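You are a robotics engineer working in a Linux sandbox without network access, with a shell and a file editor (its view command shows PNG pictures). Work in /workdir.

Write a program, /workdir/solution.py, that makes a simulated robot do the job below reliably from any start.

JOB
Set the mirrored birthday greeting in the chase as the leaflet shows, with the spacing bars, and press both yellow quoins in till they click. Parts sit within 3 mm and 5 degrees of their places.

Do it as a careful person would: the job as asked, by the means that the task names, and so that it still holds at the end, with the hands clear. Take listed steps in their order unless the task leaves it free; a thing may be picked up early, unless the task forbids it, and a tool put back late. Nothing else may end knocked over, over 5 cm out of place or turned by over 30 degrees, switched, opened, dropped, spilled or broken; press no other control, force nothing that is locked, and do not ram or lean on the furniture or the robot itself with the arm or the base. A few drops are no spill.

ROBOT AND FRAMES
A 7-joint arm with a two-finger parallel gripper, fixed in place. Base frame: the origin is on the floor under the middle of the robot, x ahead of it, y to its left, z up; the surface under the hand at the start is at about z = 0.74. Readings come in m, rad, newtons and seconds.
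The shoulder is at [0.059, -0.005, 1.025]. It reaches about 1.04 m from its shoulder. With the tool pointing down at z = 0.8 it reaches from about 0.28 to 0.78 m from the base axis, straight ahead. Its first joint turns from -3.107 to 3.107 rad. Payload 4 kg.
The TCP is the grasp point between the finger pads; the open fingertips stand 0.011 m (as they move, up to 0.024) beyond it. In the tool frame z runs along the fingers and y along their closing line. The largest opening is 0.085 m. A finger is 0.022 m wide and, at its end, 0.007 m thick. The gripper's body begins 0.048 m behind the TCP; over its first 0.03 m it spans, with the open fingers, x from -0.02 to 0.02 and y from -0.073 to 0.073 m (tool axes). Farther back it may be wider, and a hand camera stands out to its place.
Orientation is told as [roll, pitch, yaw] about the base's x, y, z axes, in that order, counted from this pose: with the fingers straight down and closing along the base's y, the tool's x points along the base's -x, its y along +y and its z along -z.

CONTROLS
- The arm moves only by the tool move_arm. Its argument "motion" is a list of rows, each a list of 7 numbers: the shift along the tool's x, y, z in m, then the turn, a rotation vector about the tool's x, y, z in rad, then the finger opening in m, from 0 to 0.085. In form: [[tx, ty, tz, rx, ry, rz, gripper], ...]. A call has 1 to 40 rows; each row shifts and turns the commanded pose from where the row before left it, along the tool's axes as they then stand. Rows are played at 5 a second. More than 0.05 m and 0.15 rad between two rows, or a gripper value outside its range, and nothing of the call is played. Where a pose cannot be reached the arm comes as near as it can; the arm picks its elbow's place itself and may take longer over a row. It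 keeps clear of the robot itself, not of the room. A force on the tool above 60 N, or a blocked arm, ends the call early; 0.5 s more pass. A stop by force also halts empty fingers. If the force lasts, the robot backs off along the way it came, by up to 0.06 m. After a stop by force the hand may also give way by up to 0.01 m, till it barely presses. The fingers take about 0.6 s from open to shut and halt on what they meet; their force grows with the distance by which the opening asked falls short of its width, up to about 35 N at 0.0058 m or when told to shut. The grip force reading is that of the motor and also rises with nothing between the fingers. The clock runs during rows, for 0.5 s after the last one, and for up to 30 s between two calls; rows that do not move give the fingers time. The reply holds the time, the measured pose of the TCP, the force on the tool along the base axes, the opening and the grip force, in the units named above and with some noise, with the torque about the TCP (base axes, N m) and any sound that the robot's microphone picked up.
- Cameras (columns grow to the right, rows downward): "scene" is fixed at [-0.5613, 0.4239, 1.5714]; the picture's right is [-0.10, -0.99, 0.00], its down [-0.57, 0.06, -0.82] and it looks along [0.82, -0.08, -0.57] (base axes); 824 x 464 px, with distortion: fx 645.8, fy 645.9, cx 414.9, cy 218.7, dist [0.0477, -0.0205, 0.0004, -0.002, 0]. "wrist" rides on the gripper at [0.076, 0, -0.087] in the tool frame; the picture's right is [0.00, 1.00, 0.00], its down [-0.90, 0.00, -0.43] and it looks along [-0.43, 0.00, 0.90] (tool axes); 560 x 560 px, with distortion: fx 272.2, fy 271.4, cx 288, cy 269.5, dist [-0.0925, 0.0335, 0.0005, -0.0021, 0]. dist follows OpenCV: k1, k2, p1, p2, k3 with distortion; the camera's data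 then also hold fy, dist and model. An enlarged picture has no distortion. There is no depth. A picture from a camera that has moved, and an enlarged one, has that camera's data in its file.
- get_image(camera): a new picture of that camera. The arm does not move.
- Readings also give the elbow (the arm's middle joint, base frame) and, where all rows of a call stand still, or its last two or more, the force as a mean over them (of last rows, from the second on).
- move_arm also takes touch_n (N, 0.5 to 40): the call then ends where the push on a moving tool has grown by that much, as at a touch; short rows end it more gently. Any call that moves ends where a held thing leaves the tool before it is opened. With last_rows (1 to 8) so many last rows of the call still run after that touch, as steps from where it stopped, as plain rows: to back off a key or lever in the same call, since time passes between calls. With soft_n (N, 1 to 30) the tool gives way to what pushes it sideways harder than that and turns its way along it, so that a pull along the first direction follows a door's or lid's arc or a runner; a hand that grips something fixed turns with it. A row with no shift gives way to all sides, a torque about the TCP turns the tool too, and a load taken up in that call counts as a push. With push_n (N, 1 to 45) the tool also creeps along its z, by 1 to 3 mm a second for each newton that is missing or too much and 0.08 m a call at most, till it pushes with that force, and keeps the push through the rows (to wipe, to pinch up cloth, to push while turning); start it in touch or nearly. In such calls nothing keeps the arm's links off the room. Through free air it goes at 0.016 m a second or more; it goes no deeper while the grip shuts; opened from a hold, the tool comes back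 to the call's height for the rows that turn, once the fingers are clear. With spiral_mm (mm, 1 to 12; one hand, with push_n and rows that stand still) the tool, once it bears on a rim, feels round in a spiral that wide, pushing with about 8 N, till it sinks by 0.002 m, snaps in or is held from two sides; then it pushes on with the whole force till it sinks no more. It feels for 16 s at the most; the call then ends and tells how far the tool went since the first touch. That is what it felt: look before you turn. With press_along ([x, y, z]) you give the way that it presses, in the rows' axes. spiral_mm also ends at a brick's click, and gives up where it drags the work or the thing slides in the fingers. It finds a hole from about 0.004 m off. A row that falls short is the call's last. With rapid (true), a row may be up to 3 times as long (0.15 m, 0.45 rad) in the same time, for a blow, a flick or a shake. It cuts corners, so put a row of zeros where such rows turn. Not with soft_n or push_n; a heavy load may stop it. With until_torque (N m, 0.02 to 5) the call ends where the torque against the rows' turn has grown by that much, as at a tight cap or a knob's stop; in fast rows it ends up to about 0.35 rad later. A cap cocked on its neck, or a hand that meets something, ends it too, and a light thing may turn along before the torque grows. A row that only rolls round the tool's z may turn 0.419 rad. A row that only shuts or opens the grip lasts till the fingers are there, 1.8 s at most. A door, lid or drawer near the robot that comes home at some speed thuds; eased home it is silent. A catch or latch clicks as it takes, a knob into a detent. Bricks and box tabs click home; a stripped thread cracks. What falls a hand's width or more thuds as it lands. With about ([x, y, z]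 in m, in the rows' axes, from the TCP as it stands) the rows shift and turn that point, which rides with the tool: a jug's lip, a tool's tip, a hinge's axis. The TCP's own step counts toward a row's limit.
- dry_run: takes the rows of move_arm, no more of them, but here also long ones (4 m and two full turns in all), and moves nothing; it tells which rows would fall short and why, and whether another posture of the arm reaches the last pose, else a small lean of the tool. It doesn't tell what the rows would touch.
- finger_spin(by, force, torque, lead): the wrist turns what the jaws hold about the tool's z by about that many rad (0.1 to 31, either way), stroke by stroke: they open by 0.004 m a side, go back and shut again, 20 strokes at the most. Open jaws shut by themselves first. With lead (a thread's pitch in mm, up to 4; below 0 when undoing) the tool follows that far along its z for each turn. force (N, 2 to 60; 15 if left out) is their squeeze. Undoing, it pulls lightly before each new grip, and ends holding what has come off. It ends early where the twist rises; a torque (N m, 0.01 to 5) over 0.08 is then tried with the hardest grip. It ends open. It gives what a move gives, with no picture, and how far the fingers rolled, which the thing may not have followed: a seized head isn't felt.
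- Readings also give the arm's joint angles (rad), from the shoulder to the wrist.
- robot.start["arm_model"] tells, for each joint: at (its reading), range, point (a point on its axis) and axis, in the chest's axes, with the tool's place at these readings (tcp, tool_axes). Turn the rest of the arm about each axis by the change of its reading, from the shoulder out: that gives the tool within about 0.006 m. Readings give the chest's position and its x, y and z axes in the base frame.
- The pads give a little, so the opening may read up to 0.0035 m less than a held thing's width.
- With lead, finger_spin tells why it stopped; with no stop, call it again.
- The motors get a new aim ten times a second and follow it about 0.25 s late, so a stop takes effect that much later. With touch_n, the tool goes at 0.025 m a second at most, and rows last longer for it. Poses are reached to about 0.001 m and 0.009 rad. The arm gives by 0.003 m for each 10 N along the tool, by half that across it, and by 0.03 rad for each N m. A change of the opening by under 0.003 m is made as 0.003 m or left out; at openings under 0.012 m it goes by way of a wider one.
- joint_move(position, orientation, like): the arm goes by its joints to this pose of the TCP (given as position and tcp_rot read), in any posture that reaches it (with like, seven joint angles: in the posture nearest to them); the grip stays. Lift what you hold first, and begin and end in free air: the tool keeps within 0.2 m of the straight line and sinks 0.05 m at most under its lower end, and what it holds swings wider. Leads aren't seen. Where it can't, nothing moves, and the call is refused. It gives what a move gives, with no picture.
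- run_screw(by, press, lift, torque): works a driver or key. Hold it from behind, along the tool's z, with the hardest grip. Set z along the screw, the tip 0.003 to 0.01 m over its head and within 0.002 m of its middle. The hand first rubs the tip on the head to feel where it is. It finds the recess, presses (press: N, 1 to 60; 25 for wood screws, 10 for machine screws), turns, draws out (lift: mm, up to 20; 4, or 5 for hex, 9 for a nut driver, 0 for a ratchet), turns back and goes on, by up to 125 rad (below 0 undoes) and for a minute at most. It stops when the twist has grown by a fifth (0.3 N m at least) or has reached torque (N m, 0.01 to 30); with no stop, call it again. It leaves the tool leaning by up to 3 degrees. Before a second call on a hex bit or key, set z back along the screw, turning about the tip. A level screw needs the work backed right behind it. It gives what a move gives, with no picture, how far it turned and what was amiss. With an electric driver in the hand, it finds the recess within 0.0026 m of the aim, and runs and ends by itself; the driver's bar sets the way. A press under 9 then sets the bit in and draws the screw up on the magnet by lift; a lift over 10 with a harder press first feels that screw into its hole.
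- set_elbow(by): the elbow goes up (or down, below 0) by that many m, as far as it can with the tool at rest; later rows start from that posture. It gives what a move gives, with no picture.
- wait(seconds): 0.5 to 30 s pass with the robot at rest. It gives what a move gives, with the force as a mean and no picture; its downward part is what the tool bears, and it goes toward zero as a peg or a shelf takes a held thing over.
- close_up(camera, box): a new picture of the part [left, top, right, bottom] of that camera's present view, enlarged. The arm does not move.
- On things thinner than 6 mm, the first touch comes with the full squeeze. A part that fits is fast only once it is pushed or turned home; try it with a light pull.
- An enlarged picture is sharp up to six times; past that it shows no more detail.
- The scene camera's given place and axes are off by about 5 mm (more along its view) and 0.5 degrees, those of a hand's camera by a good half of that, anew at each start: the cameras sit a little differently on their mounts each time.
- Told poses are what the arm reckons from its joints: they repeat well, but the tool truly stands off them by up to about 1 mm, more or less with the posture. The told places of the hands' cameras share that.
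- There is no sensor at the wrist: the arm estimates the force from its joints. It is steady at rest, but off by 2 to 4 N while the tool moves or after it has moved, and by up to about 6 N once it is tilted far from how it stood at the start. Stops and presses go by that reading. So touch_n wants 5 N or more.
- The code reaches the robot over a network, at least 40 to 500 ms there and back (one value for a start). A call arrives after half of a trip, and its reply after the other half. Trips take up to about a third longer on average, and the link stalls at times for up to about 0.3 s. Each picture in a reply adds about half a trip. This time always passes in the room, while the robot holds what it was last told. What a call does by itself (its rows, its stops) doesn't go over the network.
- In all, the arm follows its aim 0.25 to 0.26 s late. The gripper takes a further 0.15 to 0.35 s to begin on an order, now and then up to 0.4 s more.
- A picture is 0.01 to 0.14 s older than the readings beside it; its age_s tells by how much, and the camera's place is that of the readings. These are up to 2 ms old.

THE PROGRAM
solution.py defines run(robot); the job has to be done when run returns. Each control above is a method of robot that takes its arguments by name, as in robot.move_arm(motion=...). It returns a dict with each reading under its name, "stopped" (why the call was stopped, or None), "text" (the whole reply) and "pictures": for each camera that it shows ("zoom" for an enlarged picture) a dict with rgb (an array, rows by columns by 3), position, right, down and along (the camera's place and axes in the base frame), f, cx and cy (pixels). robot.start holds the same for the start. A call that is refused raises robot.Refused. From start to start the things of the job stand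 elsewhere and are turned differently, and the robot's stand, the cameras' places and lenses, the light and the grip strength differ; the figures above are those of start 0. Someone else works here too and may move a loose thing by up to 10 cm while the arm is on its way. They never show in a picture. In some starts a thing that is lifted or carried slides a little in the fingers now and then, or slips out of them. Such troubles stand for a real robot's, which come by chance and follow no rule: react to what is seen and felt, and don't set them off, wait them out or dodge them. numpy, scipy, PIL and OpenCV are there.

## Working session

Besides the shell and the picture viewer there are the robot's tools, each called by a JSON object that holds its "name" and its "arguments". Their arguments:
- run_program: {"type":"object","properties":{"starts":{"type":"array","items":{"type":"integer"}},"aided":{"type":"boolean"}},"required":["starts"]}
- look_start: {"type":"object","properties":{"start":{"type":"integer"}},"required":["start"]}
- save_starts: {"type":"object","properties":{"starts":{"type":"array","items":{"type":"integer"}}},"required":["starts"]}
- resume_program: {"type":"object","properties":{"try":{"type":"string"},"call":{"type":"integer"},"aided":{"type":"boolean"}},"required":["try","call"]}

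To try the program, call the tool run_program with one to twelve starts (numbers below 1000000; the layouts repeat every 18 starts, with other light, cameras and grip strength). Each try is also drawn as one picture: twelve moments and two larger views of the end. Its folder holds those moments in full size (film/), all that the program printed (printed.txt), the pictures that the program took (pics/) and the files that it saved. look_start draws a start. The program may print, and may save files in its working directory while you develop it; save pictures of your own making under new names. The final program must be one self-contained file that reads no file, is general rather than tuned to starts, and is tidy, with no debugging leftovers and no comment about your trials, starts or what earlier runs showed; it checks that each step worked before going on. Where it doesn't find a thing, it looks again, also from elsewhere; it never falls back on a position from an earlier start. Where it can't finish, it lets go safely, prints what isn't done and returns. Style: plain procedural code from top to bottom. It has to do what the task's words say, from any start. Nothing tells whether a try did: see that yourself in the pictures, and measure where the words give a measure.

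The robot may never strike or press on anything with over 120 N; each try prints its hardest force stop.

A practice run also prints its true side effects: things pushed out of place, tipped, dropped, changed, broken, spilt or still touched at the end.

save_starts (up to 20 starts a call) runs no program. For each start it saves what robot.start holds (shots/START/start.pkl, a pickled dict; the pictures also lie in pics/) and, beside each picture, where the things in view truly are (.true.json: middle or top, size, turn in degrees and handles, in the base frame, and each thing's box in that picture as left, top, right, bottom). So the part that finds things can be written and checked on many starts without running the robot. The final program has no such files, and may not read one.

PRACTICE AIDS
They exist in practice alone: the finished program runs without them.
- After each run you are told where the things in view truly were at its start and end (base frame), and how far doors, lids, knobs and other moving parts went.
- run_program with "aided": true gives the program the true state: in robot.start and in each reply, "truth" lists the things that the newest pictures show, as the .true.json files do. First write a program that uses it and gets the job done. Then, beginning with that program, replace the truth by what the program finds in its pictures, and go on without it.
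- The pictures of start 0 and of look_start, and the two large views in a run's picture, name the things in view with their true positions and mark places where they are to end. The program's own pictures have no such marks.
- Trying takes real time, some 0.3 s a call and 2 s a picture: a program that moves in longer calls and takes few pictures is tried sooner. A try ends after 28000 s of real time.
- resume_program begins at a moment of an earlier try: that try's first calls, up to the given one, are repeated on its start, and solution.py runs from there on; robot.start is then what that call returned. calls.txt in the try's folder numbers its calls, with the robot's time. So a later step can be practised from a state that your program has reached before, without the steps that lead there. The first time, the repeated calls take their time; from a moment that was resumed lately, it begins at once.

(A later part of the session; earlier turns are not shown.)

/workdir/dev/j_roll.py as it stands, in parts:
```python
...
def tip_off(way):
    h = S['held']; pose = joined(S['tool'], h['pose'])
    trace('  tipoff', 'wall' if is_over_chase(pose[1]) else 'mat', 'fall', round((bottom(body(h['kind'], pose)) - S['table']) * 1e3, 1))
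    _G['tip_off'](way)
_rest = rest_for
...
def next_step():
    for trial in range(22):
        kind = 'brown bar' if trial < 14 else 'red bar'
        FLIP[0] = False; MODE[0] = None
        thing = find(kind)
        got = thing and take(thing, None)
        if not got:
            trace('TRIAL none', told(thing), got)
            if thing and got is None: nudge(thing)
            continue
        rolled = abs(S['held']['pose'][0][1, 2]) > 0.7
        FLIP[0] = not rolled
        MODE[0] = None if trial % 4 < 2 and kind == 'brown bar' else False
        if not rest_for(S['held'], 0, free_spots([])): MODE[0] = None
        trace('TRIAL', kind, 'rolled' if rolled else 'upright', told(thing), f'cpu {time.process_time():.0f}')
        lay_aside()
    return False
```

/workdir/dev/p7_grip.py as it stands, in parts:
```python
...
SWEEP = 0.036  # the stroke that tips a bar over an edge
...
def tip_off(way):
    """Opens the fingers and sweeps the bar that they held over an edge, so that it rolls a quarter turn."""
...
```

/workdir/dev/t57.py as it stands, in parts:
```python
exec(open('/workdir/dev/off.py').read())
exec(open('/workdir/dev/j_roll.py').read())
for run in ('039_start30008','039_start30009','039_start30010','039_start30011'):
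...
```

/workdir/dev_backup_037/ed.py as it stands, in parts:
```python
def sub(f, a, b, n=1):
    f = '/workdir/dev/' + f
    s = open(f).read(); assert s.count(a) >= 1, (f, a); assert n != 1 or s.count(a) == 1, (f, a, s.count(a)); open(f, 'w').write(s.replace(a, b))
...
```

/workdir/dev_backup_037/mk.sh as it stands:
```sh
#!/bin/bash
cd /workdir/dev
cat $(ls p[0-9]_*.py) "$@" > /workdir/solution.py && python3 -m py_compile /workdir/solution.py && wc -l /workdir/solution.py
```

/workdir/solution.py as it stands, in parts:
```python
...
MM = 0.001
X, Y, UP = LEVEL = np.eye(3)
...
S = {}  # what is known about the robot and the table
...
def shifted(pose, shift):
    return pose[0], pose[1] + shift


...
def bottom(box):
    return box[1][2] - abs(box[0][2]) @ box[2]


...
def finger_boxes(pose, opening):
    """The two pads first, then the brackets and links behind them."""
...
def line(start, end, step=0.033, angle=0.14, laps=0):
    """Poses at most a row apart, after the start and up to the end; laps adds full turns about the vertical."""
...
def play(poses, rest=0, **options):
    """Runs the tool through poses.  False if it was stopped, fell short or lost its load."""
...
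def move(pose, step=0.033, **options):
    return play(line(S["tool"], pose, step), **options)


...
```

```bash
cd /workdir/dev; for r in 30008 30009 30011 30013; do echo == $r; grep -E "TRIAL|tipoff|missed|slipped|nudge|Error" /workdir/runs/040_start$r/trace.txt | cut -c1-90 | awk '/TRIAL/{printf "\n%s", $0; next}{printf " | %s", $0}'; echo; done
```

```text
== 30008

TRIAL brown bar upright bro:0.83 at(750.6,229.2,16.0) y113.7 t1 cpu 27 |   tipoff wall fall 21.3 | PRINT The grip on the brown bar missed.
TRIAL none bro:0.80 in(2.0,-41.9,3.0) y-1.2 t0 False
TRIAL none bro:0.76 in(2.4,-46.2,2.0) y-1.6 t90 None |   nudge True
TRIAL brown bar rolled bro:0.67 in(3.2,-31.2,2.0) y-1.7 t90 cpu 40 |   tipoff wall fall 19.2
TRIAL none bro:0.70 in(0.7,-48.5,2.7) y-0.0 t3 None |   nudge True
TRIAL brown bar upright bro:0.73 in(1.0,-29.3,3.0) y-1.0 t0 cpu 45 |   tipoff wall fall 19.8
TRIAL none bro:0.72 in(0.9,-41.4,3.0) y1.5 t180 False
TRIAL none bro:0.75 in(1.7,-49.7,1.9) y0.0 t85 None |   nudge True
TRIAL brown bar rolled bro:0.71 in(1.9,-30.9,2.0) y3.5 t90 cpu 58 |   tipoff wall fall 19.5
TRIAL brown bar rolled bro:0.79 in(0.9,-34.7,2.0) y0.3 t90 cpu 66 |   tipoff wall fall 20.8
TRIAL brown bar upright bro:0.56 in(0.1,-38.0,2.7) y4.4 t2 cpu 69
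TRIAL brown bar upright bro:0.74 at(717.3,226.5,15.8) y119.9 t0 cpu 71 |   tipoff wall fall 19.2
TRIAL none bro:0.67 in(-0.1,-47.3,1.9) y0.1 t85 None |   nudge True
TRIAL brown bar rolled bro:0.66 in(8.1,-30.4,2.0) y-1.2 t90 cpu 77 |   tipoff wall fall 19.4
TRIAL red bar upright red:0.78 at(612.5,365.1,7.3) y110.2 t1 cpu 79
TRIAL red bar upright red:0.81 at(652.9,291.2,15.7) y30.0 t0 cpu 80 |   tipoff mat fall 8.2
TRIAL red bar rolled red:0.82 at(690.0,327.8,8.0) y-172.6 t90 cpu 81 |   tipoff mat fall 8.7
TRIAL red bar upright red:0.86 at(691.8,328.6,7.2) y49.5 t180 cpu 83
TRIAL red bar upright red:0.79 at(653.8,290.3,16.0) y-150.2 t180 cpu 84 |   tipoff mat fall 8.0
TRIAL red bar rolled red:0.84 at(691.7,326.6,7.6) y28.7 t90 cpu 86 |   tipoff mat fall 8.5
TRIAL red bar upright red:0.89 at(690.2,326.5,7.0) y-132.5 t0 cpu 87 |   tipoff mat fall 8.7
TRIAL red bar rolled red:0.82 at(692.2,327.3,8.1) y-162.0 t90 cpu 88 |   tipoff mat fall 8.2
== 30009

TRIAL brown bar upright bro:0.58 at(691.3,205.8,15.9) y147.8 t0 cpu 23 |   tipoff wall fall 19.1
TRIAL brown bar rolled bro:0.60 in(-65.8,-46.7,12.6) y6.6 t90 cpu 36 |   tipoff wall fall 18.4
TRIAL brown bar rolled bro:0.67 in(1.8,-28.4,3.0) y-2.1 t90 cpu 43 |   tipoff mat fall 8.9
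TRIAL brown bar rolled bro:0.67 at(654.5,298.6,6.0) y134.7 t91 cpu 45 |   tipoff mat fall 8.8
TRIAL brown bar rolled bro:0.69 at(656.7,300.1,5.9) y134.2 t91 cpu 46 |   tipoff wall fall 19.0
TRIAL brown bar upright bro:0.56 in(-1.8,-45.2,2.9) y2.0 t2 cpu 51
TRIAL brown bar upright bro:0.49 at(597.2,75.7,16.4) y179.3 t3 cpu 60 | PRINT The brown bar slipped out of the fingers.
TRIAL brown bar upright bro:0.64 at(599.0,167.0,29.7) y159.0 t2 cpu 66 |   tipoff mat fall 8.2
TRIAL brown bar rolled bro:0.60 at(648.5,293.1,6.0) y137.7 t92 cpu 71 |   tipoff wall fall 18.8
TRIAL none bro:0.57 in(-0.3,-46.3,3.1) y-1.0 t3 None |   nudge True
TRIAL brown bar upright bro:0.72 in(-0.2,-31.2,3.0) y-0.6 t0 cpu 77 |   tipoff mat fall 8.5
TRIAL brown bar rolled bro:0.56 at(645.0,289.0,6.0) y131.3 t89 cpu 84
TRIAL brown bar rolled bro:0.51 at(599.4,72.8,15.2) y0.1 t91 cpu 93 |   tipoff wall fall 18.7
TRIAL brown bar rolled bro:0.69 in(-0.1,-33.7,3.0) y0.1 t90 cpu 101 |   tipoff wall fall 20.4
TRIAL red bar upright red:0.74 at(537.7,194.8,16.4) y-135.0 t178 cpu 102 |   tipoff mat fall 8.8
TRIAL red bar rolled red:0.72 at(679.3,32.6,8.3) y-29.1 t91 cpu 103 |   tipoff mat fall 8.2
TRIAL red bar upright red:0.75 at(681.2,30.3,7.3) y125.8 t2 cpu 105 |   tipoff mat fall 9.2
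TRIAL red bar rolled red:0.73 at(680.0,32.2,7.9) y-44.8 t92 cpu 106 |   tipoff mat fall 8.6
TRIAL red bar rolled red:0.77 at(664.6,45.9,17.3) y-34.6 t92 cpu 108 |   tipoff mat fall 8.9
TRIAL red bar upright red:0.75 at(679.5,31.9,7.1) y129.5 t3 cpu 109 |   tipoff mat fall 8.3
TRIAL red bar rolled red:0.72 at(679.4,30.7,7.9) y-45.9 t92 cpu 111 |   tipoff mat fall 8.7
TRIAL red bar rolled red:0.80 at(666.1,46.2,17.1) y-35.2 t92 cpu 112 |   tipoff mat fall 9.1
== 30011
 | PRINT The grip on the brown bar missed.
TRIAL none bro:0.81 at(815.6,268.8,13.1) y115.0 t8 False
TRIAL brown bar upright bro:0.79 at(833.3,277.4,6.9) y121.8 t4 cpu 25 |   tipoff wall fall 19.9
TRIAL none bro:0.65 in(-0.0,-47.7,2.0) y-179.8 t90 None |   nudge True
TRIAL brown bar rolled bro:0.74 in(0.1,-28.3,2.0) y-178.7 t90 cpu 37 |   tipoff wall fall 20.0
TRIAL none bro:0.78 in(-0.4,-47.5,3.0) y178.9 t0 None |   nudge True
TRIAL brown bar upright bro:0.76 in(7.0,-30.6,3.0) y-179.7 t0 cpu 43 |   tipoff wall fall 18.3
TRIAL none bro:0.63 in(0.7,-46.0,2.0) y179.3 t90 None |   nudge True
TRIAL brown bar rolled bro:0.70 in(1.7,-29.9,2.0) y-179.3 t90 cpu 56 |   tipoff wall fall 19.4
TRIAL none bro:0.61 in(0.1,-47.8,3.0) y179.2 t0 None |   nudge True
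TRIAL brown bar upright bro:0.75 in(6.9,-28.9,3.0) y-178.3 t0 cpu 63 |   tipoff wall fall 18.5
TRIAL none bro:0.63 in(0.9,-47.1,2.0) y179.1 t90 None |   nudge True
TRIAL brown bar rolled bro:0.75 in(1.0,-27.1,2.0) y178.2 t90 cpu 75 |   tipoff wall fall 18.7
TRIAL brown bar rolled bro:0.69 in(-0.1,-28.6,3.0) y177.4 t90 cpu 80 |   tipoff wall fall 19.1
TRIAL brown bar rolled bro:0.66 in(0.2,-32.2,3.0) y179.6 t90 cpu 85 |   tipoff wall fall 19.1
TRIAL red bar upright red:0.78 at(783.9,121.2,16.0) y38.8 t2 cpu 87 |   tipoff mat fall 9.0
TRIAL red bar rolled red:0.67 at(406.2,413.3,8.3) y-59.0 t90 cpu 89 |   tipoff mat fall 8.2
TRIAL red bar rolled red:0.67 at(412.2,406.3,8.5) y-62.9 t90 cpu 94 |   tipoff mat fall 8.8
TRIAL red bar rolled red:0.68 at(414.6,406.1,8.3) y-62.4 t90 cpu 97 |   tipoff mat fall 8.3
TRIAL red bar upright red:0.78 at(405.8,413.5,7.3) y144.2 t0 cpu 99 |   tipoff mat fall 9.3 | PRINT The grip on the red bar missed.
TRIAL none red:0.71 at(403.4,412.4,8.2) y103.9 t90 False
TRIAL red bar rolled red:0.71 at(403.3,412.4,8.4) y-13.4 t90 cpu 105 |   tipoff mat fall 8.8 | PRINT The grip on the red bar missed.
TRIAL none red:0.71 at(404.3,411.9,7.4) y-46.6 t180 False
== 30013

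TRIAL brown bar upright bro:0.57 at(580.9,-363.5,15.9) y91.0 t1 cpu 21 |   tipoff mat fall 8.0
TRIAL brown bar upright bro:0.67 at(608.0,-428.4,7.6) y91.2 t0 cpu 23
TRIAL brown bar upright bro:0.57 at(571.6,-307.9,15.7) y-89.3 t2 cpu 25 |   tipoff mat fall 7.6
TRIAL brown bar rolled bro:0.62 at(620.3,-308.5,6.1) y-85.2 t88 cpu 29 |   tipoff mat fall 10.8
TRIAL brown bar rolled bro:0.64 at(626.6,-309.7,5.9) y89.3 t90 cpu 33 |   tipoff mat fall 8.8
TRIAL brown bar rolled bro:0.65 at(624.8,-308.3,6.0) y89.4 t92 cpu 37 |   tipoff mat fall 8.2
TRIAL brown bar rolled bro:0.64 at(626.1,-308.5,6.6) y91.5 t91 cpu 41 | PRINT The brown bar slipped out of the fingers.
TRIAL brown bar upright bro:0.60 at(642.7,-314.8,7.6) y76.0 t2 cpu 45 |   tipoff mat fall 9.0 | PRINT The grip on the brown bar missed.
TRIAL none bro:0.69 at(611.8,-307.9,6.5) y88.9 t180 False
TRIAL none bro:0.70 at(606.8,-308.1,5.8) y90.2 t87 None |   nudge True
TRIAL brown bar rolled bro:0.68 at(631.2,-307.5,6.2) y91.1 t90 cpu 58 |   tipoff mat fall 8.6
TRIAL brown bar rolled bro:0.66 at(625.5,-308.9,6.5) y91.2 t88 cpu 62 |   tipoff mat fall 8.5
TRIAL brown bar rolled bro:0.62 at(624.4,-307.8,6.5) y91.3 t92 cpu 67 |   tipoff mat fall 8.0
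TRIAL brown bar rolled bro:0.64 at(626.7,-307.3,6.4) y91.3 t96 cpu 73 |   tipoff mat fall 9.6
TRIAL red bar rolled red:0.73 at(500.3,-214.4,8.4) y-69.6 t90 cpu 76 |   tipoff mat fall 8.3
TRIAL red bar rolled red:0.78 at(453.8,-519.8,8.3) y-77.1 t91 cpu 80 |   tipoff mat fall 8.7
TRIAL red bar rolled red:0.72 at(454.0,-524.6,8.4) y-84.3 t92 cpu 83 |   tipoff mat fall 8.2
TRIAL red bar rolled red:0.81 at(454.9,-519.7,8.0) y-78.8 t91 cpu 92 |   tipoff mat fall 8.4
TRIAL red bar upright red:0.81 at(453.5,-508.5,7.5) y86.4 t1 cpu 95 |   tipoff mat fall 8.1
TRIAL red bar upright red:0.83 at(453.5,-517.7,7.3) y90.5 t1 cpu 96 |   tipoff mat fall 9.2
TRIAL red bar rolled red:0.80 at(453.6,-509.2,8.3) y103.8 t89 cpu 100 |   tipoff mat fall 8.3
TRIAL red bar upright red:0.86 at(453.1,-508.4,7.3) y-95.5 t179 cpu 102
```

```bash
cd /workdir/dev; f=/workdir/runs/040_start30013/trace.txt; n=$(grep -n -i "force" $f | grep -vi "touch" | head -3); echo "$n" | cut -c1-220; k=$(echo "$n" | head -1 | cut -d: -f1); sed -n "$((k-16)),$((k+8))p" $f | cut -c1-210
```

```text
279:       240 move 3 t 577.4 p [ 616.1 -307.8  775.1] F [-1.0, 1.8, 3.1] w 0.0 j [ 0.25 -1.03] stopped in row 1: the force on the tool passed its limit at 60 N (the  
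       228 move 17 t 540.6 p [ 561.1 -489.6  935.5] F [0.1, -0.7, 0.8] w 0.0852 j [0.02 0.79]  
       230 move 17 t 545.2 p [ 578.  -116.6  930.8] F [0.2, 0.6, 0.2] w 0.0852 j [0.01 0.22]  
    revise [61, 62, 63, 64] 0.28 0.3s 20 > 20 bro:0.69 at(611.8,-307.9,6.5) y88.9 t90
  examine bro:0.69 at(611.8,-307.9,6.5) y88.9 t90
  find bro:0.69 at(611.8,-307.9,6.5) y88.9 t90
  pick bro:0.69 at(611.8,-307.9,6.5) y88.9 t90 lean 18 w 14 open 26 askew 0.3 tip [20.  1.  0.]
       232 move 17 t 553.3 p [ 631.  -289.7  803.8] F [-0.5, -0.3, -0.5] w 0.0256 j [-0.21  1.95]  
       233 move 12 touch_n=7 t 556.5 p [ 619.9 -289.2  770.5] F [0.2, 0.5, 0.1] w 0.0256 j [-0.22  1.91]  
       234 move 3 t 558.7 p [ 620.9 -289.5  774.2] F [1.0, -0.6, 4.2] w 0.0 j [-0.22  1.91]  
       235 move 3 t 560.9 p [ 620.7 -289.5  774.5] F [0.6, -0.9, -0.3] w 0.026 j [-0.22  1.92]  
       236 move 6 t 563.0 p [ 634.  -289.1  815.2] F [-0.2, -0.4, -1.2] w 0.026 j [-0.2   1.96]  
  picked False
  pick bro:0.69 at(611.8,-307.9,6.5) y88.9 t180 lean 9 w 12 open 30 askew 0.15 tip [ 0.  0. -2.]
       237 move 31 t 571.6 p [ 620.1 -307.2  802.3] F [0.1, -1.1, 1.1] w 0.03 j [ 0.43 -0.98]  
       238 set_ 0 t 573.0 p [ 619.9 -307.6  803.1] F [0.4, -0.4, 1.0] w 0.03 j [ 0.25 -1.04]  
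       239 move 11 touch_n=7 t 576.0 p [ 616.1 -307.5  772.6] F [-1.3, -1.3, 0.8] w 0.03 j [ 0.25 -1.04]  
       240 move 3 t 577.4 p [ 616.1 -307.8  775.1] F [-1.0, 1.8, 3.1] w 0.0 j [ 0.25 -1.03] stopped in row 1: the force on the tool passed its limit at 60 N (the  
       241 move 3 t 579.2 p [ 615.7 -308.3  773.8] F [-1.2, 1.0, 0.5] w 0.03 j [ 0.25 -1.03]  
       242 move 6 t 581.1 p [ 621.8 -308.3  815.6] F [-1.4, -1.3, -0.9] w 0.03 j [ 0.25 -1.04]  
PRINT The grip on the brown bar missed.
  picked False
  take False
TRIAL none bro:0.69 at(611.8,-307.9,6.5) y88.9 t180 False
       243 move 11 t 584.1 p [ 498.1 -262.5  931.6] F [-1.6, 0.7, -1.6] w 0.0852 j [ 0.25 -0.93]  
       245 move 12 t 587.8 p [ 710.7 -257.9  938.8] F [0.5, -1.6, 0.1] w 0.0852 j [ 0.25 -1.14]  
```

```bash
cd /workdir/dev; for r in 30011 30013; do echo == $r; grep -B1 -A3 tipoff /workdir/runs/040_start$r/trace.txt | cut -c1-170 | sed -n 19,48p; done; sed -n '/^def tip_off/,/^def take/p' p7_grip.py
```

```text
== 30011
       192 move 17 touch_n=6 t 526.1 p [ -0.5 -62.9  37. ] F [-1.9, 2.0, 3.1] w 0.014 j [ 0.29 -1.24]  
  tipoff wall fall 19.4
       193 move 3 t 528.2 p [  0.3 -62.7  36. ] F [-2.4, 1.7, -2.4] w 0.038 j [ 0.29 -1.24]  
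       194 move 18 touch_n=12 t 532.8 p [  0.6 -27.1  35.4] F [-2.7, 1.7, -1.8] w 0.038 j [ 0.3  -1.27]  
       195 move 4 t 534.6 p [  0.7 -27.4  62.3] F [-1.8, 2.7, -1.3] w 0.0376 j [ 0.3  -1.28]  
--
       221 move 16 touch_n=6 t 602.3 p [  0.5 -63.6  38. ] F [-0.8, 1.4, 3.1] w 0.012 j [ 0.21 -1.3 ]  
  tipoff wall fall 18.5
       222 move 3 t 604.2 p [  0.3 -63.6  36.8] F [-0.5, 1.2, -0.2] w 0.036 j [ 0.2  -1.29]  
       223 move 18 touch_n=12 t 608.8 p [  0.1 -28.1  35.6] F [-2.0, 0.3, -0.4] w 0.0356 j [ 0.21 -1.31]  
       224 move 4 t 610.5 p [  0.1 -28.2  63.9] F [-0.9, 0.3, -1.1] w 0.036 j [ 0.21 -1.32]  
--
       252 move 17 touch_n=6 t 687.7 p [ -0.5 -63.3  40.2] F [-1.6, 0.2, 1.7] w 0.014 j [ 0.23 -1.28]  
  tipoff wall fall 18.7
       253 move 3 t 689.8 p [  0.1 -63.6  38.3] F [-0.4, 1.6, -1.0] w 0.038 j [ 0.23 -1.29]  
       254 move 18 touch_n=12 t 694.4 p [  0.5 -27.5  37.2] F [-1.8, 0.7, -1.4] w 0.038 j [ 0.24 -1.31]  
       255 move 4 t 696.3 p [  1.1 -27.1  63.1] F [-1.0, 1.9, -2.0] w 0.038 j [ 0.24 -1.32]  
--
       275 move 17 touch_n=6 t 747.8 p [  0.1 -63.6  36.9] F [-1.4, 1.4, 0.6] w 0.014 j [ 0.28 -1.24] stopped in row 17: the force on the tool changed by as much as was a
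  tipoff wall fall 19.1
       276 move 3 t 749.8 p [  0.1 -63.6  36.9] F [-1.3, 1.4, 0.1] w 0.038 j [ 0.28 -1.24]  
       277 move 18 touch_n=12 t 754.3 p [ -0.7 -28.2  36.6] F [-1.7, -0.6, -2.2] w 0.0376 j [ 0.29 -1.27]  
       278 move 4 t 756.0 p [ -1.1 -28.4  63.7] F [-2.0, 1.9, -1.5] w 0.038 j [ 0.29 -1.28]  
--
       300 move 17 touch_n=6 t 809.3 p [ -0.5 -62.7  36.9] F [-1.7, 0.9, 5.2] w 0.014 j [ 0.18 -1.32]  
  tipoff wall fall 19.1
       301 move 3 t 811.2 p [  0.2 -63.6  35.1] F [-1.0, 2.3, 0.7] w 0.038 j [ 0.18 -1.32]  
       302 move 18 touch_n=12 t 815.8 p [ -0.2 -28.6  33.4] F [-3.3, 0.4, -0.8] w 0.0376 j [ 0.19 -1.34]  
       303 move 4 t 817.5 p [  0.3 -27.7  63.4] F [-1.6, 1.5, -1.3] w 0.038 j [ 0.19 -1.34]  
--
== 30013
       151 move 17 touch_n=6 t 369.4 p [ 585.4 -309.2  780.7] F [-1.4, -0.2, 3.0] w 0.014 j [ 0.28 -0.86]  
  tipoff mat fall 8.8
       152 move 3 t 371.1 p [ 585.2 -308.9  778. ] F [-1.9, -0.5, -0.4] w 0.038 j [ 0.27 -0.86]  
       153 move 19 touch_n=12 t 375.7 p [ 621.8 -309.5  777.1] F [-0.4, -0.6, -0.5] w 0.038 j [ 0.28 -0.91]  
       154 move 5 t 377.5 p [ 621.4 -309.6  812.9] F [-0.2, -0.4, -1.3] w 0.038 j [ 0.29 -0.92]  
--
       173 move 17 touch_n=6 t 419.2 p [ 585.6 -307.9  778.1] F [0.2, -0.1, 3.0] w 0.014 j [ 0.28 -0.87]  
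  tipoff mat fall 8.2
       174 move 3 t 420.9 p [ 585.4 -308.   776.5] F [0.7, -0.1, 0.5] w 0.038 j [ 0.28 -0.87]  
       175 move 19 touch_n=12 t 425.5 p [ 620.4 -307.2  776.1] F [0.4, 0.0, 1.1] w 0.038 j [ 0.29 -0.92]  
       176 move 5 t 427.3 p [ 620.6 -307.8  813.3] F [0.6, -1.9, 0.9] w 0.038 j [ 0.3  -0.92]  
--
       219 move 17 touch_n=6 t 518.5 p [ 584.5 -307.   777.8] F [-0.4, 1.3, 3.5] w 0.012 j [ 0.26 -0.88]  
  tipoff mat fall 9.0
       220 move 3 t 520.2 p [ 584.8 -307.1  776. ] F [1.4, 1.2, -0.1] w 0.036 j [ 0.26 -0.87]  
       221 move 19 touch_n=12 t 524.8 p [ 620.2 -306.9  774.5] F [-0.7, -0.9, 0.3] w 0.036 j [ 0.27 -0.92]  
       222 move 5 t 526.6 p [ 620.  -306.9  812.8] F [0.3, 0.0, 0.2] w 0.036 j [ 0.28 -0.93]  
--
       262 move 17 touch_n=6 t 631.4 p [ 585.3 -308.2  779.1] F [-1.3, 0.2, 2.6] w 0.014 j [ 0.23 -0.89]  
  tipoff mat fall 8.6
       263 move 3 t 633.2 p [ 584.5 -307.3  776.2] F [-1.0, 0.5, -0.2] w 0.038 j [ 0.23 -0.89]  
       264 move 19 touch_n=12 t 637.8 p [ 620.7 -307.1  776.6] F [-0.6, 0.0, -1.1] w 0.038 j [ 0.24 -0.94]  
       265 move 5 t 639.6 p [ 620.8 -307.2  812.8] F [-0.9, -1.2, -1.1] w 0.038 j [ 0.24 -0.94]  
--
       282 move 17 touch_n=6 t 679.9 p [ 584.8 -307.8  774.7] F [-1.4, -1.6, 2.1] w 0.014 j [ 0.1  -0.98] stopped in row 17: the force on the tool changed by as much as w
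  tipoff mat fall 8.5
       283 move 3 t 681.7 p [ 584.8 -307.8  774.7] F [-1.3, -1.3, 1.7] w 0.038 j [ 0.1  -0.98]  
       284 move 19 touch_n=12 t 686.2 p [ 621.1 -308.1  774.8] F [0.9, -1.1, -1.8] w 0.038 j [ 0.11 -1.01]  
       285 move 5 t 688.0 p [ 621.3 -308.4  813. ] F [-0.3, -0.7, -0.2] w 0.038 j [ 0.12 -1.01]  
--
def tip_off(way):
    """Opens the fingers and sweeps the bar that they held over an edge, so that it rolls a quarter turn."""
    held, S["held"] = S["held"], None
    R, centre = joined(S["tool"], held["pose"])
    set_fingers(held["width"] + 0.024)
    move(shifted(S["tool"], SWEEP * way), 2 * MM, touch_n=12)
    rolled = turn(np.pi / 2 * np.cross(UP, way)) @ R, centre + SWEEP * way
    S["things"].append({"kind": held["kind"], "pose": laid_flat(held["kind"], rolled, S["table"]), "merit": SURE})
    rise()


def lay_aside():
    """Lays the load on a free spot of a mat, as nearly the right way up as the grip allows."""
    blocked = []
    while S["held"]:
        check_load(load_view())
        spots = free_spots(blocked)
        plan = next(filter(None, (rest_for(S["held"], turns, spots) for turns in range(3))), None)
        if plan and len(blocked) < 4:
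            blocked.append(plan[2])
            if not travel(shifted(plan[1], 0.03 * UP)):
                continue
            move(shifted(plan[1], -2.5 * MM * UP), 2 * MM, touch_n=6)
            if S["tool"][1][2] > plan[1][1][2] + 5 * MM:
                rise()
                continue
            if S["held"] and plan[3].any():
                tip_off(plan[3])
        else:
            move(shifted(S["tool"], (S["table"] - min(map(bottom, moving_boxes(S["tool"])))) * UP), 2 * MM, touch_n=6)
        if S["held"]:
            let_go(S["table"] + MAT)


def take(thing, use):
```

```bash
cd /workdir/dev; cat > e27.py <<'EOF'
from ed import *
sub('p7_grip.py', '''def tip_off(way):''', '''def tip_off(spot, way):''')
sub('p7_grip.py', '''    move(shifted(S["tool"], SWEEP * way), 2 * MM, touch_n=12)
''', '''    first = shifted(S["tool"], (spot[2] + 7 * MM - bottom(finger_boxes(S["tool"], S["opening"])[0])) * UP)
    play([first] + line(first, shifted(first, SWEEP * way), 1.5 * MM), touch_n=12)
''')
sub('p7_grip.py', "tip_off(plan[3])", "tip_off(*plan[2:])")
sub('j_roll.py', "def tip_off(way):", "def tip_off(spot, way):")
sub('j_roll.py', "_G['tip_off'](way)", "_G['tip_off'](spot, way)")
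sub('j_roll.py', "range(22)", "range(26)")
sub('j_roll.py', "trial < 14", "trial < 20")
EOF
python3 e27.py; ./mk.sh dbg.py j_roll.py; python3 -c "import ast;ast.parse(open('/workdir/solution.py').read())"
```

```text
2177 /workdir/solution.py
```

{"name": "run_program", "arguments": {"starts": [30009,30011,30013,30014], "aided": true}}

```text
start 30009: the program ran to its end; ended at 1042 s after 463 calls; force stops 0; side effects: none; picture: runs/041_start30009/film.png
truly, at the start (base frame, m): steel chase middle [0.425, 0.381, 0.75], turned 34.0 degrees; star block middle [0.502, 0.018, 0.752], turned -26.0 degrees; letter h block middle [0.158, 0.572, 0.761], turned -48.0 degrees; letter a block middle [0.098, 0.585, 0.761], turned 29.0 degrees; letter p block middle [0.136, 0.449, 0.761], turned -145.0 degrees; letter p block middle [0.539, -0.015, 0.752], turned -56.0 degrees; letter y block middle [0.261, 0.573, 0.761], turned 28.0 degrees; star block middle [0.286, 0.633, 0.757], turned 19.0 degrees; letter b block middle [0.321, 0.528, 0.761], turned 158.0 degrees; letter i block middle [0.086, 0.489, 0.761], turned 15.0 degrees; letter r block middle [0.602, 0.002, 0.761], turned 46.0 degrees; letter t block middle [0.129, 0.528, 0.761], turned -148.0 degrees; letter h block middle [0.133, 0.677, 0.761], turned -11.0 degrees; letter d block middle [0.461, 0.163, 0.761], turned 51.0 degrees; letter a block middle [0.186, 0.477, 0.761], turned -180.0 degrees; letter y block middle [0.217, 0.647, 0.761], turned -39.0 degrees
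truly, at the end (base frame, m): steel chase middle [0.425, 0.381, 0.75], turned 34.0 degrees; star block middle [0.502, 0.018, 0.752], turned -26.0 degrees; letter h block middle [0.158, 0.572, 0.761], turned -48.0 degrees; letter a block middle [0.098, 0.585, 0.761], turned 29.0 degrees; letter p block middle [0.136, 0.449, 0.761], turned -145.0 degrees; letter p block middle [0.539, -0.015, 0.752], turned -56.0 degrees; letter y block middle [0.261, 0.573, 0.761], turned 28.0 degrees; star block middle [0.286, 0.633, 0.757], turned 19.0 degrees; letter b block middle [0.321, 0.528, 0.761], turned 158.0 degrees; letter i block middle [0.086, 0.489, 0.761], turned 15.0 degrees; letter r block middle [0.602, 0.002, 0.761], turned 46.0 degrees; letter t block middle [0.129, 0.528, 0.761], turned -148.0 degrees; letter h block middle [0.133, 0.677, 0.761], turned -11.0 degrees; letter d block middle [0.461, 0.162, 0.761], turned 51.0 degrees; letter a block middle [0.186, 0.477, 0.761], turned -180.0 degrees; letter y block middle [0.217, 0.647, 0.761], turned -39.0 degrees
The grip on the brown bar missed.
The grip on the brown bar missed.
Not done: star block, letter H, letter A, letter P, letter P, letter Y, star block, brown bar, letter B, letter I, letter R, letter T, letter H, letter D, letter A, letter Y, red bar, silver bar, quoin, quoin.
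steps 0 calls 463 views 113 cpu 97

start 30011: the program ran to its end; ended at 1356 s after 497 calls; force stops 0; side effects: none; picture: runs/041_start30011/film.png
truly, at the start (base frame, m): steel chase middle [0.571, 0.383, 0.75], turned -46.0 degrees; star block middle [0.619, 0.077, 0.756], turned -144.0 degrees; letter h block middle [0.285, 0.569, 0.761], turned 55.0 degrees; letter a block middle [0.216, 0.464, 0.752], turned -139.0 degrees; letter p block middle [0.176, 0.542, 0.761], turned 106.0 degrees; letter p block middle [0.694, 0.105, 0.761], turned 131.0 degrees; letter y block middle [0.409, 0.565, 0.761], turned 104.0 degrees; star block middle [0.438, 0.485, 0.761], turned 173.0 degrees; letter b block middle [0.472, 0.565, 0.761], turned -32.0 degrees; letter i block middle [0.303, 0.49, 0.761], turned 28.0 degrees; letter r block middle [0.834, 0.042, 0.755], turned 175.0 degrees; letter t block middle [0.261, 0.513, 0.761], turned -35.0 degrees; letter h block middle [0.292, 0.683, 0.761], turned -63.0 degrees; letter d block middle [0.603, 0.166, 0.761], turned 171.0 degrees; letter a block middle [0.256, 0.642, 0.761], turned -140.0 degrees; letter y block middle [0.35, 0.51, 0.761], turned 64.0 degrees
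truly, at the end (base frame, m): steel chase middle [0.571, 0.383, 0.75], turned -46.0 degrees; star block middle [0.619, 0.077, 0.756], turned -144.0 degrees; letter h block middle [0.285, 0.569, 0.761], turned 55.0 degrees; letter a block middle [0.216, 0.464, 0.752], turned -139.0 degrees; letter p block middle [0.176, 0.542, 0.761], turned 106.0 degrees; letter p block middle [0.694, 0.104, 0.761], turned 131.0 degrees; letter y block middle [0.409, 0.565, 0.761], turned 104.0 degrees; star block middle [0.438, 0.485, 0.761], turned 173.0 degrees; letter b block middle [0.472, 0.565, 0.761], turned -32.0 degrees; letter i block middle [0.303, 0.49, 0.761], turned 28.0 degrees; letter r block middle [0.834, 0.042, 0.755], turned 175.0 degrees; letter t block middle [0.261, 0.513, 0.761], turned -35.0 degrees; letter h block middle [0.292, 0.683, 0.761], turned -63.0 degrees; letter d block middle [0.603, 0.166, 0.761], turned 171.0 degrees; letter a block middle [0.256, 0.642, 0.761], turned -140.0 degrees; letter y block middle [0.35, 0.51, 0.761], turned 64.0 degrees
The grip on the brown bar missed.
Not done: star block, letter H, letter A, letter P, letter P, letter Y, star block, brown bar, letter B, letter I, letter R, letter T, letter H, letter D, letter A, letter Y, red bar, silver bar, quoin, quoin.
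steps 0 calls 497 views 131 cpu 133

start 30013: the program ran to its end; ended at 1153 s after 460 calls; force stops 0; side effects: none; picture: runs/041_start30013/film.png
truly, at the start (base frame, m): steel chase middle [0.492, -0.071, 0.75], turned -91.0 degrees; star block middle [0.344, -0.522, 0.752], turned -85.0 degrees; letter h block middle [0.504, 0.226, 0.761], turned -96.0 degrees; letter a block middle [0.402, 0.293, 0.761], turned -88.0 degrees; letter p block middle [0.576, 0.216, 0.761], turned -78.0 degrees; letter p block middle [0.306, -0.329, 0.752], turned 88.0 degrees; letter y block middle [0.573, 0.163, 0.761], turned -30.0 degrees; star block middle [0.506, 0.122, 0.761], turned -157.0 degrees; letter b block middle [0.568, 0.099, 0.761], turned -51.0 degrees; letter i block middle [0.484, 0.279, 0.761], turned -171.0 degrees; letter r block middle [0.314, -0.439, 0.752], turned -124.0 degrees; letter t block middle [0.55, 0.299, 0.761], turned 10.0 degrees; letter h block middle [0.629, 0.302, 0.752], turned -2.0 degrees; letter d block middle [0.41, -0.259, 0.761], turned -58.0 degrees; letter a block middle [0.434, 0.112, 0.761], turned 146.0 degrees; letter y block middle [0.45, 0.174, 0.761], turned 147.0 degrees
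truly, at the end (base frame, m): steel chase middle [0.492, -0.071, 0.75], turned -91.0 degrees; star block middle [0.344, -0.522, 0.752], turned -85.0 degrees; letter h block middle [0.504, 0.226, 0.761], turned -96.0 degrees; letter a block middle [0.402, 0.293, 0.761], turned -88.0 degrees; letter p block middle [0.576, 0.216, 0.761], turned -78.0 degrees; letter p block middle [0.306, -0.329, 0.752], turned 88.0 degrees; letter y block middle [0.573, 0.163, 0.761], turned -30.0 degrees; star block middle [0.506, 0.122, 0.761], turned -157.0 degrees; letter b block middle [0.568, 0.099, 0.761], turned -51.0 degrees; letter i block middle [0.484, 0.279, 0.761], turned -171.0 degrees; letter r block middle [0.314, -0.439, 0.752], turned -124.0 degrees; letter t block middle [0.55, 0.299, 0.761], turned 10.0 degrees; letter h block middle [0.629, 0.302, 0.752], turned -2.0 degrees; letter d block middle [0.41, -0.259, 0.761], turned -58.0 degrees; letter a block middle [0.434, 0.112, 0.761], turned 146.0 degrees; letter y block middle [0.45, 0.174, 0.761], turned 147.0 degrees
The brown bar slipped out of the fingers.
Not done: star block, letter H, letter A, letter P, letter P, letter Y, star block, brown bar, letter B, letter I, letter R, letter T, letter H, letter D, letter A, letter Y, red bar, silver bar, quoin, quoin.
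steps 0 calls 460 views 109 cpu 98

start 30014: the program ran to its end; ended at 1135 s after 441 calls; force stops 0; side effects: none; picture: runs/041_start30014/film.png
truly, at the start (base frame, m): steel chase middle [0.479, 0.353, 0.75], turned 105.0 degrees; star block middle [0.478, 0.038, 0.752], turned -15.0 degrees; letter h block middle [0.213, 0.543, 0.761], turned -54.0 degrees; letter a block middle [0.115, 0.537, 0.761], turned -47.0 degrees; letter p block middle [0.292, 0.604, 0.761], turned 157.0 degrees; letter p block middle [0.61, 0.076, 0.761], turned 23.0 degrees; letter y block middle [0.38, 0.512, 0.761], turned -51.0 degrees; star block middle [0.232, 0.337, 0.757], turned 13.0 degrees; letter b block middle [0.34, 0.579, 0.761], turned -126.0 degrees; letter i block middle [0.186, 0.609, 0.761], turned -48.0 degrees; letter r block middle [0.534, 0.067, 0.761], turned -31.0 degrees; letter t block middle [0.158, 0.507, 0.761], turned -149.0 degrees; letter h block middle [0.265, 0.516, 0.761], turned 157.0 degrees; letter d block middle [0.544, 0.132, 0.761], turned -147.0 degrees; letter a block middle [0.214, 0.442, 0.761], turned -137.0 degrees; letter y block middle [0.334, 0.454, 0.761], turned 175.0 degrees
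truly, at the end (base frame, m): steel chase middle [0.479, 0.353, 0.75], turned 105.0 degrees; star block middle [0.478, 0.038, 0.752], turned -15.0 degrees; letter h block middle [0.213, 0.543, 0.761], turned -54.0 degrees; letter a block middle [0.115, 0.537, 0.761], turned -47.0 degrees; letter p block middle [0.292, 0.604, 0.761], turned 157.0 degrees; letter p block middle [0.61, 0.076, 0.761], turned 23.0 degrees; letter y block middle [0.38, 0.512, 0.761], turned -51.0 degrees; star block middle [0.232, 0.337, 0.757], turned 13.0 degrees; letter b block middle [0.34, 0.579, 0.761], turned -126.0 degrees; letter i block middle [0.186, 0.609, 0.761], turned -48.0 degrees; letter r block middle [0.534, 0.067, 0.761], turned -31.0 degrees; letter t block middle [0.158, 0.507, 0.761], turned -149.0 degrees; letter h block middle [0.265, 0.516, 0.761], turned 157.0 degrees; letter d block middle [0.544, 0.131, 0.761], turned -147.0 degrees; letter a block middle [0.214, 0.442, 0.761], turned -137.0 degrees; letter y block middle [0.334, 0.454, 0.761], turned 175.0 degrees
The grip on the brown bar missed.
The grip on the brown bar missed.
The grip on the brown bar missed.
Not done: star block, letter H, letter A, letter P, letter P, letter Y, star block, brown bar, letter B, letter I, letter R, letter T, letter H, letter D, letter A, letter Y, red bar, silver bar, quoin, quoin.
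steps 0 calls 441 views 114 cpu 118
```

```bash
cd /workdir/dev; for r in 30009 30011 30013 30014; do echo == $r; grep -E "TRIAL|tipoff|missed|slipped|nudge|Error" /workdir/runs/041_start$r/trace.txt | sed -E 's/ cpu [0-9]+//; s/ bar / /; s/TRIAL/T/' | cut -c1-90 | awk '/^T /{printf "\n%s", $0; next}{printf " |%s", $0}'; echo; done
```

```text
== 30009

T brown upright bro:0.58 at(691.3,206.0,16.1) y147.8 t0 |  tipoff wall fall 19.3 |PRINT The grip on the brown missed.
T none bro:0.69 in(0.4,-42.5,3.0) y-1.3 t0 False
T none bro:0.74 in(0.6,-47.8,3.0) y-1.7 t0 None |  nudge True
T brown rolled bro:0.64 in(1.3,-29.9,3.0) y-2.2 t90 |  tipoff mat fall 9.3
T brown rolled bro:0.71 at(655.1,299.4,5.5) y133.1 t92 |  tipoff wall fall 19.1
T brown rolled bro:0.57 in(-1.0,-33.1,2.6) y0.1 t93 |  tipoff wall fall 19.8 |PRINT The grip on the brown missed.
T none bro:0.56 in(-0.5,-44.9,3.2) y-2.0 t3 False
T none bro:0.71 in(-0.1,-51.8,2.9) y0.1 t5 None |  nudge True
T brown upright bro:0.70 in(9.4,-31.8,3.0) y-0.1 t0 |  tipoff wall fall 19.7
T brown rolled bro:0.55 in(-0.6,-39.6,2.7) y-0.2 t92 |  tipoff wall fall 21.6
T brown rolled bro:0.55 in(-0.1,-30.6,2.6) y1.2 t93 |  tipoff mat fall 8.9
T brown upright bro:0.60 at(647.0,291.7,6.7) y-42.7 t2
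T brown upright bro:0.54 at(601.4,73.2,16.2) y-0.6 t4 |  tipoff wall fall 18.9
T none bro:0.72 in(-1.0,-47.8,2.3) y0.1 t86 None |  nudge True
T brown rolled bro:0.68 in(7.5,-30.2,2.0) y0.2 t90 |  tipoff mat fall 8.3
T brown rolled bro:0.67 at(654.0,298.9,5.9) y134.7 t91 |  tipoff mat fall 8.7
T brown rolled bro:0.71 at(655.3,301.0,5.6) y133.7 t91 |  tipoff wall fall 19.5
T brown rolled bro:0.56 in(-1.6,-32.5,2.7) y1.0 t92 |  tipoff wall fall 20.1
T none bro:0.68 in(0.1,-48.2,3.1) y-1.1 t3 None |  nudge True
T brown upright bro:0.67 in(7.8,-31.5,3.0) y-0.3 t0 |  tipoff mat fall 8.7
T red upright red:0.76 at(538.9,196.1,16.2) y44.8 t1 |  tipoff mat fall 8.5
T red upright red:0.85 at(664.9,45.6,16.1) y135.2 t2 |  tipoff mat fall 8.5
T red upright red:0.88 at(664.6,46.2,16.0) y135.1 t2 |  tipoff mat fall 10.8
T red upright red:0.85 at(664.8,46.0,16.5) y134.9 t2 |  tipoff mat fall 9.6
T red upright red:0.81 at(666.0,46.4,16.4) y135.2 t2 |  tipoff mat fall 8.6
T red upright red:0.89 at(665.4,45.6,16.0) y135.1 t1 |  tipoff mat fall 8.6
== 30011

T brown upright bro:0.84 at(815.5,268.9,13.4) y114.9 t8
T brown upright bro:0.88 at(804.1,262.9,14.7) y115.3 t11
T brown upright bro:0.55 at(365.0,446.6,16.1) y60.7 t2 |  tipoff wall fall 19.7
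T none bro:0.64 in(2.1,-47.1,2.0) y-179.9 t90 None |  nudge True
T brown rolled bro:0.71 in(-6.1,-29.9,2.0) y-178.0 t90 |  tipoff wall fall 19.1
T brown rolled bro:0.61 in(-0.5,-29.4,3.0) y-179.0 t90 |  tipoff wall fall 19.5
T brown rolled bro:0.63 in(0.6,-35.0,3.0) y179.8 t90 |  tipoff wall fall 21.8
T none bro:0.76 in(-0.2,-47.3,3.0) y-179.3 t0 None |  nudge True
T brown upright bro:0.73 in(6.6,-29.8,3.0) y-179.0 t0 |  tipoff wall fall 19.0 |PRINT The grip on the brown missed.
T none bro:0.62 in(-0.1,-41.2,3.0) y-179.2 t0 False
T none bro:0.78 in(0.6,-50.6,2.0) y179.8 t90 None |  nudge True
T brown rolled bro:0.69 in(-0.6,-27.4,2.0) y-178.4 t90 |  tipoff wall fall 18.7
T brown rolled bro:0.66 in(-0.1,-33.1,3.0) y-179.5 t90 |  tipoff wall fall 19.2
T none bro:0.64 in(-0.1,-48.6,3.0) y-179.2 t0 None |  nudge True
T brown upright bro:0.75 in(7.5,-30.1,3.0) y-178.4 t0 |  tipoff wall fall 18.8
T none bro:0.65 in(0.2,-47.8,2.0) y180.0 t90 None |  nudge True
T brown rolled bro:0.69 in(0.3,-27.5,2.0) y-179.5 t90 |  tipoff wall fall 18.7
T brown rolled bro:0.66 in(-0.5,-32.0,3.0) y-179.6 t90 |  tipoff wall fall 20.2
T none bro:0.64 in(0.5,-46.5,3.0) y-178.8 t0 None |  nudge True
T brown upright bro:0.80 in(-0.1,-31.1,3.0) y-177.7 t0 |  tipoff wall fall 18.2
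T red upright red:0.80 at(783.7,120.9,15.8) y38.9 t1 |  tipoff mat fall 8.9
T red rolled red:0.70 at(406.8,414.9,8.6) y135.3 t90 |  tipoff mat fall 8.8
T red upright red:0.78 at(406.4,414.8,7.2) y-33.6 t180 |  tipoff mat fall 8.7
T red rolled red:0.67 at(406.3,412.2,8.6) y117.7 t90 |  tipoff mat fall 8.7
T red upright red:0.77 at(410.1,409.3,7.5) y146.4 t0 |  tipoff mat fall 8.8
T red rolled red:0.73 at(404.4,413.9,8.3) y-69.9 t90 |  tipoff mat fall 8.9
== 30013

T brown upright bro:0.58 at(580.7,-363.6,15.7) y90.9 t1 |PRINT The brown slipped out of the fingers.
T brown rolled bro:0.56 at(572.0,-363.7,14.5) y89.1 t90 |  tipoff mat fall 7.5
T brown rolled bro:0.70 at(626.2,-397.0,6.3) y87.9 t91 |  tipoff mat fall 9.3
T brown rolled bro:0.69 at(627.3,-399.3,6.1) y90.7 t89 |  tipoff mat fall 8.9
T brown rolled bro:0.68 at(624.8,-399.4,6.0) y89.1 t91 |  tipoff mat fall 9.2
T brown rolled bro:0.70 at(626.2,-399.2,5.9) y88.8 t89 |  tipoff mat fall 8.3
T brown rolled bro:0.66 at(625.9,-399.2,6.2) y89.5 t92 |  tipoff mat fall 9.2
T brown rolled bro:0.70 at(626.9,-398.9,6.0) y91.5 t89 |  tipoff mat fall 8.4
T brown rolled bro:0.69 at(626.3,-399.5,6.2) y89.1 t91 |  tipoff mat fall 8.3
T brown upright bro:0.65 at(612.6,-398.2,7.4) y88.4 t1 |  tipoff mat fall 11.1
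T brown rolled bro:0.65 at(620.4,-398.5,5.2) y93.6 t89 |  tipoff mat fall 8.3
T brown rolled bro:0.71 at(624.3,-399.1,6.1) y89.3 t91 |  tipoff mat fall 8.7
T brown rolled bro:0.55 at(628.5,-398.6,8.2) y92.9 t96 |  tipoff mat fall 11.0
T brown upright bro:0.62 at(615.6,-399.3,7.3) y88.5 t179
T brown upright bro:0.58 at(571.5,-308.1,16.2) y-90.0 t179 |  tipoff mat fall 8.9
T brown upright bro:0.74 at(606.8,-398.5,7.2) y90.1 t2
T brown upright bro:0.64 at(571.8,-308.1,15.7) y-89.8 t1 |  tipoff mat fall 7.9
T brown rolled bro:0.67 at(617.3,-396.7,5.5) y-86.1 t88
T brown rolled bro:0.60 at(571.5,-306.6,14.8) y-90.1 t91 |  tipoff mat fall 6.9
T brown upright bro:0.63 at(614.3,-397.6,7.3) y88.1 t2 |  tipoff mat fall 10.1
T red rolled red:0.71 at(500.3,-214.4,8.2) y-80.9 t91 |  tipoff mat fall 8.1
T red rolled red:0.74 at(454.4,-515.9,8.2) y-93.7 t92 |  tipoff mat fall 8.3
T red rolled red:0.75 at(454.2,-521.8,8.3) y-81.2 t92 |  tipoff mat fall 7.8
T red upright red:0.84 at(454.2,-506.6,7.3) y94.2 t2 |  tipoff mat fall 12.4
T red rolled red:0.80 at(459.0,-508.8,8.1) y104.6 t89 |  tipoff mat fall 8.0
T red upright red:0.86 at(455.7,-513.4,7.3) y-85.8 t179 |  tipoff mat fall 8.3
== 30014

T brown upright bro:0.55 at(743.6,123.5,16.0) y133.1 t2 |  tipoff wall fall 19.3
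T none bro:0.71 in(1.9,-47.2,1.9) y0.3 t87 None |  nudge True
T brown rolled bro:0.73 in(1.6,-28.0,2.0) y2.3 t90 |  tipoff mat fall 8.9 |PRINT The grip on the brown missed.
T none bro:0.66 at(690.2,264.9,6.5) y137.3 t179 False
T brown rolled bro:0.77 at(744.8,260.3,6.2) y137.4 t90 |  tipoff wall fall 18.9
T none bro:0.68 in(-0.1,-47.8,2.8) y0.8 t2 None |  nudge True
T brown upright bro:0.75 in(-8.0,-30.2,3.0) y1.6 t0
T brown upright bro:0.56 at(671.9,204.9,16.0) y149.8 t1 |  tipoff mat fall 9.0
T none bro:0.62 at(682.6,255.3,6.2) y135.8 t91 None |  nudge True
T brown rolled bro:0.73 at(696.8,262.1,6.4) y135.6 t90 |  tipoff wall fall 19.5 |PRINT The grip on the brown missed.
T none bro:0.65 in(0.7,-42.9,3.0) y1.7 t0 False |PRINT The grip on the brown missed.
T none bro:0.74 in(2.0,-42.1,3.0) y0.0 t0 False
T none bro:0.77 in(2.7,-49.1,3.0) y0.2 t3 None |  nudge True
T brown upright bro:0.73 in(2.5,-29.9,3.0) y0.6 t0 |  tipoff wall fall 19.5
T none bro:0.74 in(-1.1,-48.3,2.1) y-0.1 t87 None |  nudge True
T brown rolled bro:0.71 in(-8.9,-30.0,2.0) y0.2 t90 |  tipoff mat fall 8.6
T brown upright bro:0.62 at(683.9,257.9,7.4) y-47.4 t2
T brown upright bro:0.55 at(671.5,206.1,15.3) y149.9 t2 |  tipoff wall fall 18.2
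T none bro:0.66 in(0.7,-47.3,2.2) y0.7 t86 None |  nudge True
T brown rolled bro:0.70 in(-0.3,-26.5,2.0) y1.7 t90 |  tipoff mat fall 9.1
T red upright red:0.75 at(573.7,162.9,16.2) y-134.9 t178
T red upright red:0.70 at(654.0,98.6,16.4) y-150.3 t177 |  tipoff mat fall 8.4
T red rolled red:0.72 at(126.4,432.6,7.9) y-132.4 t89 |  tipoff mat fall 8.1
T red upright red:0.77 at(131.1,433.8,7.0) y-140.9 t2 |  tipoff mat fall 10.6
T red rolled red:0.69 at(124.8,431.1,7.8) y49.9 t91 |  tipoff mat fall 8.0
T red rolled red:0.75 at(120.1,424.8,7.7) y49.9 t88 |  tipoff mat fall 8.3
```

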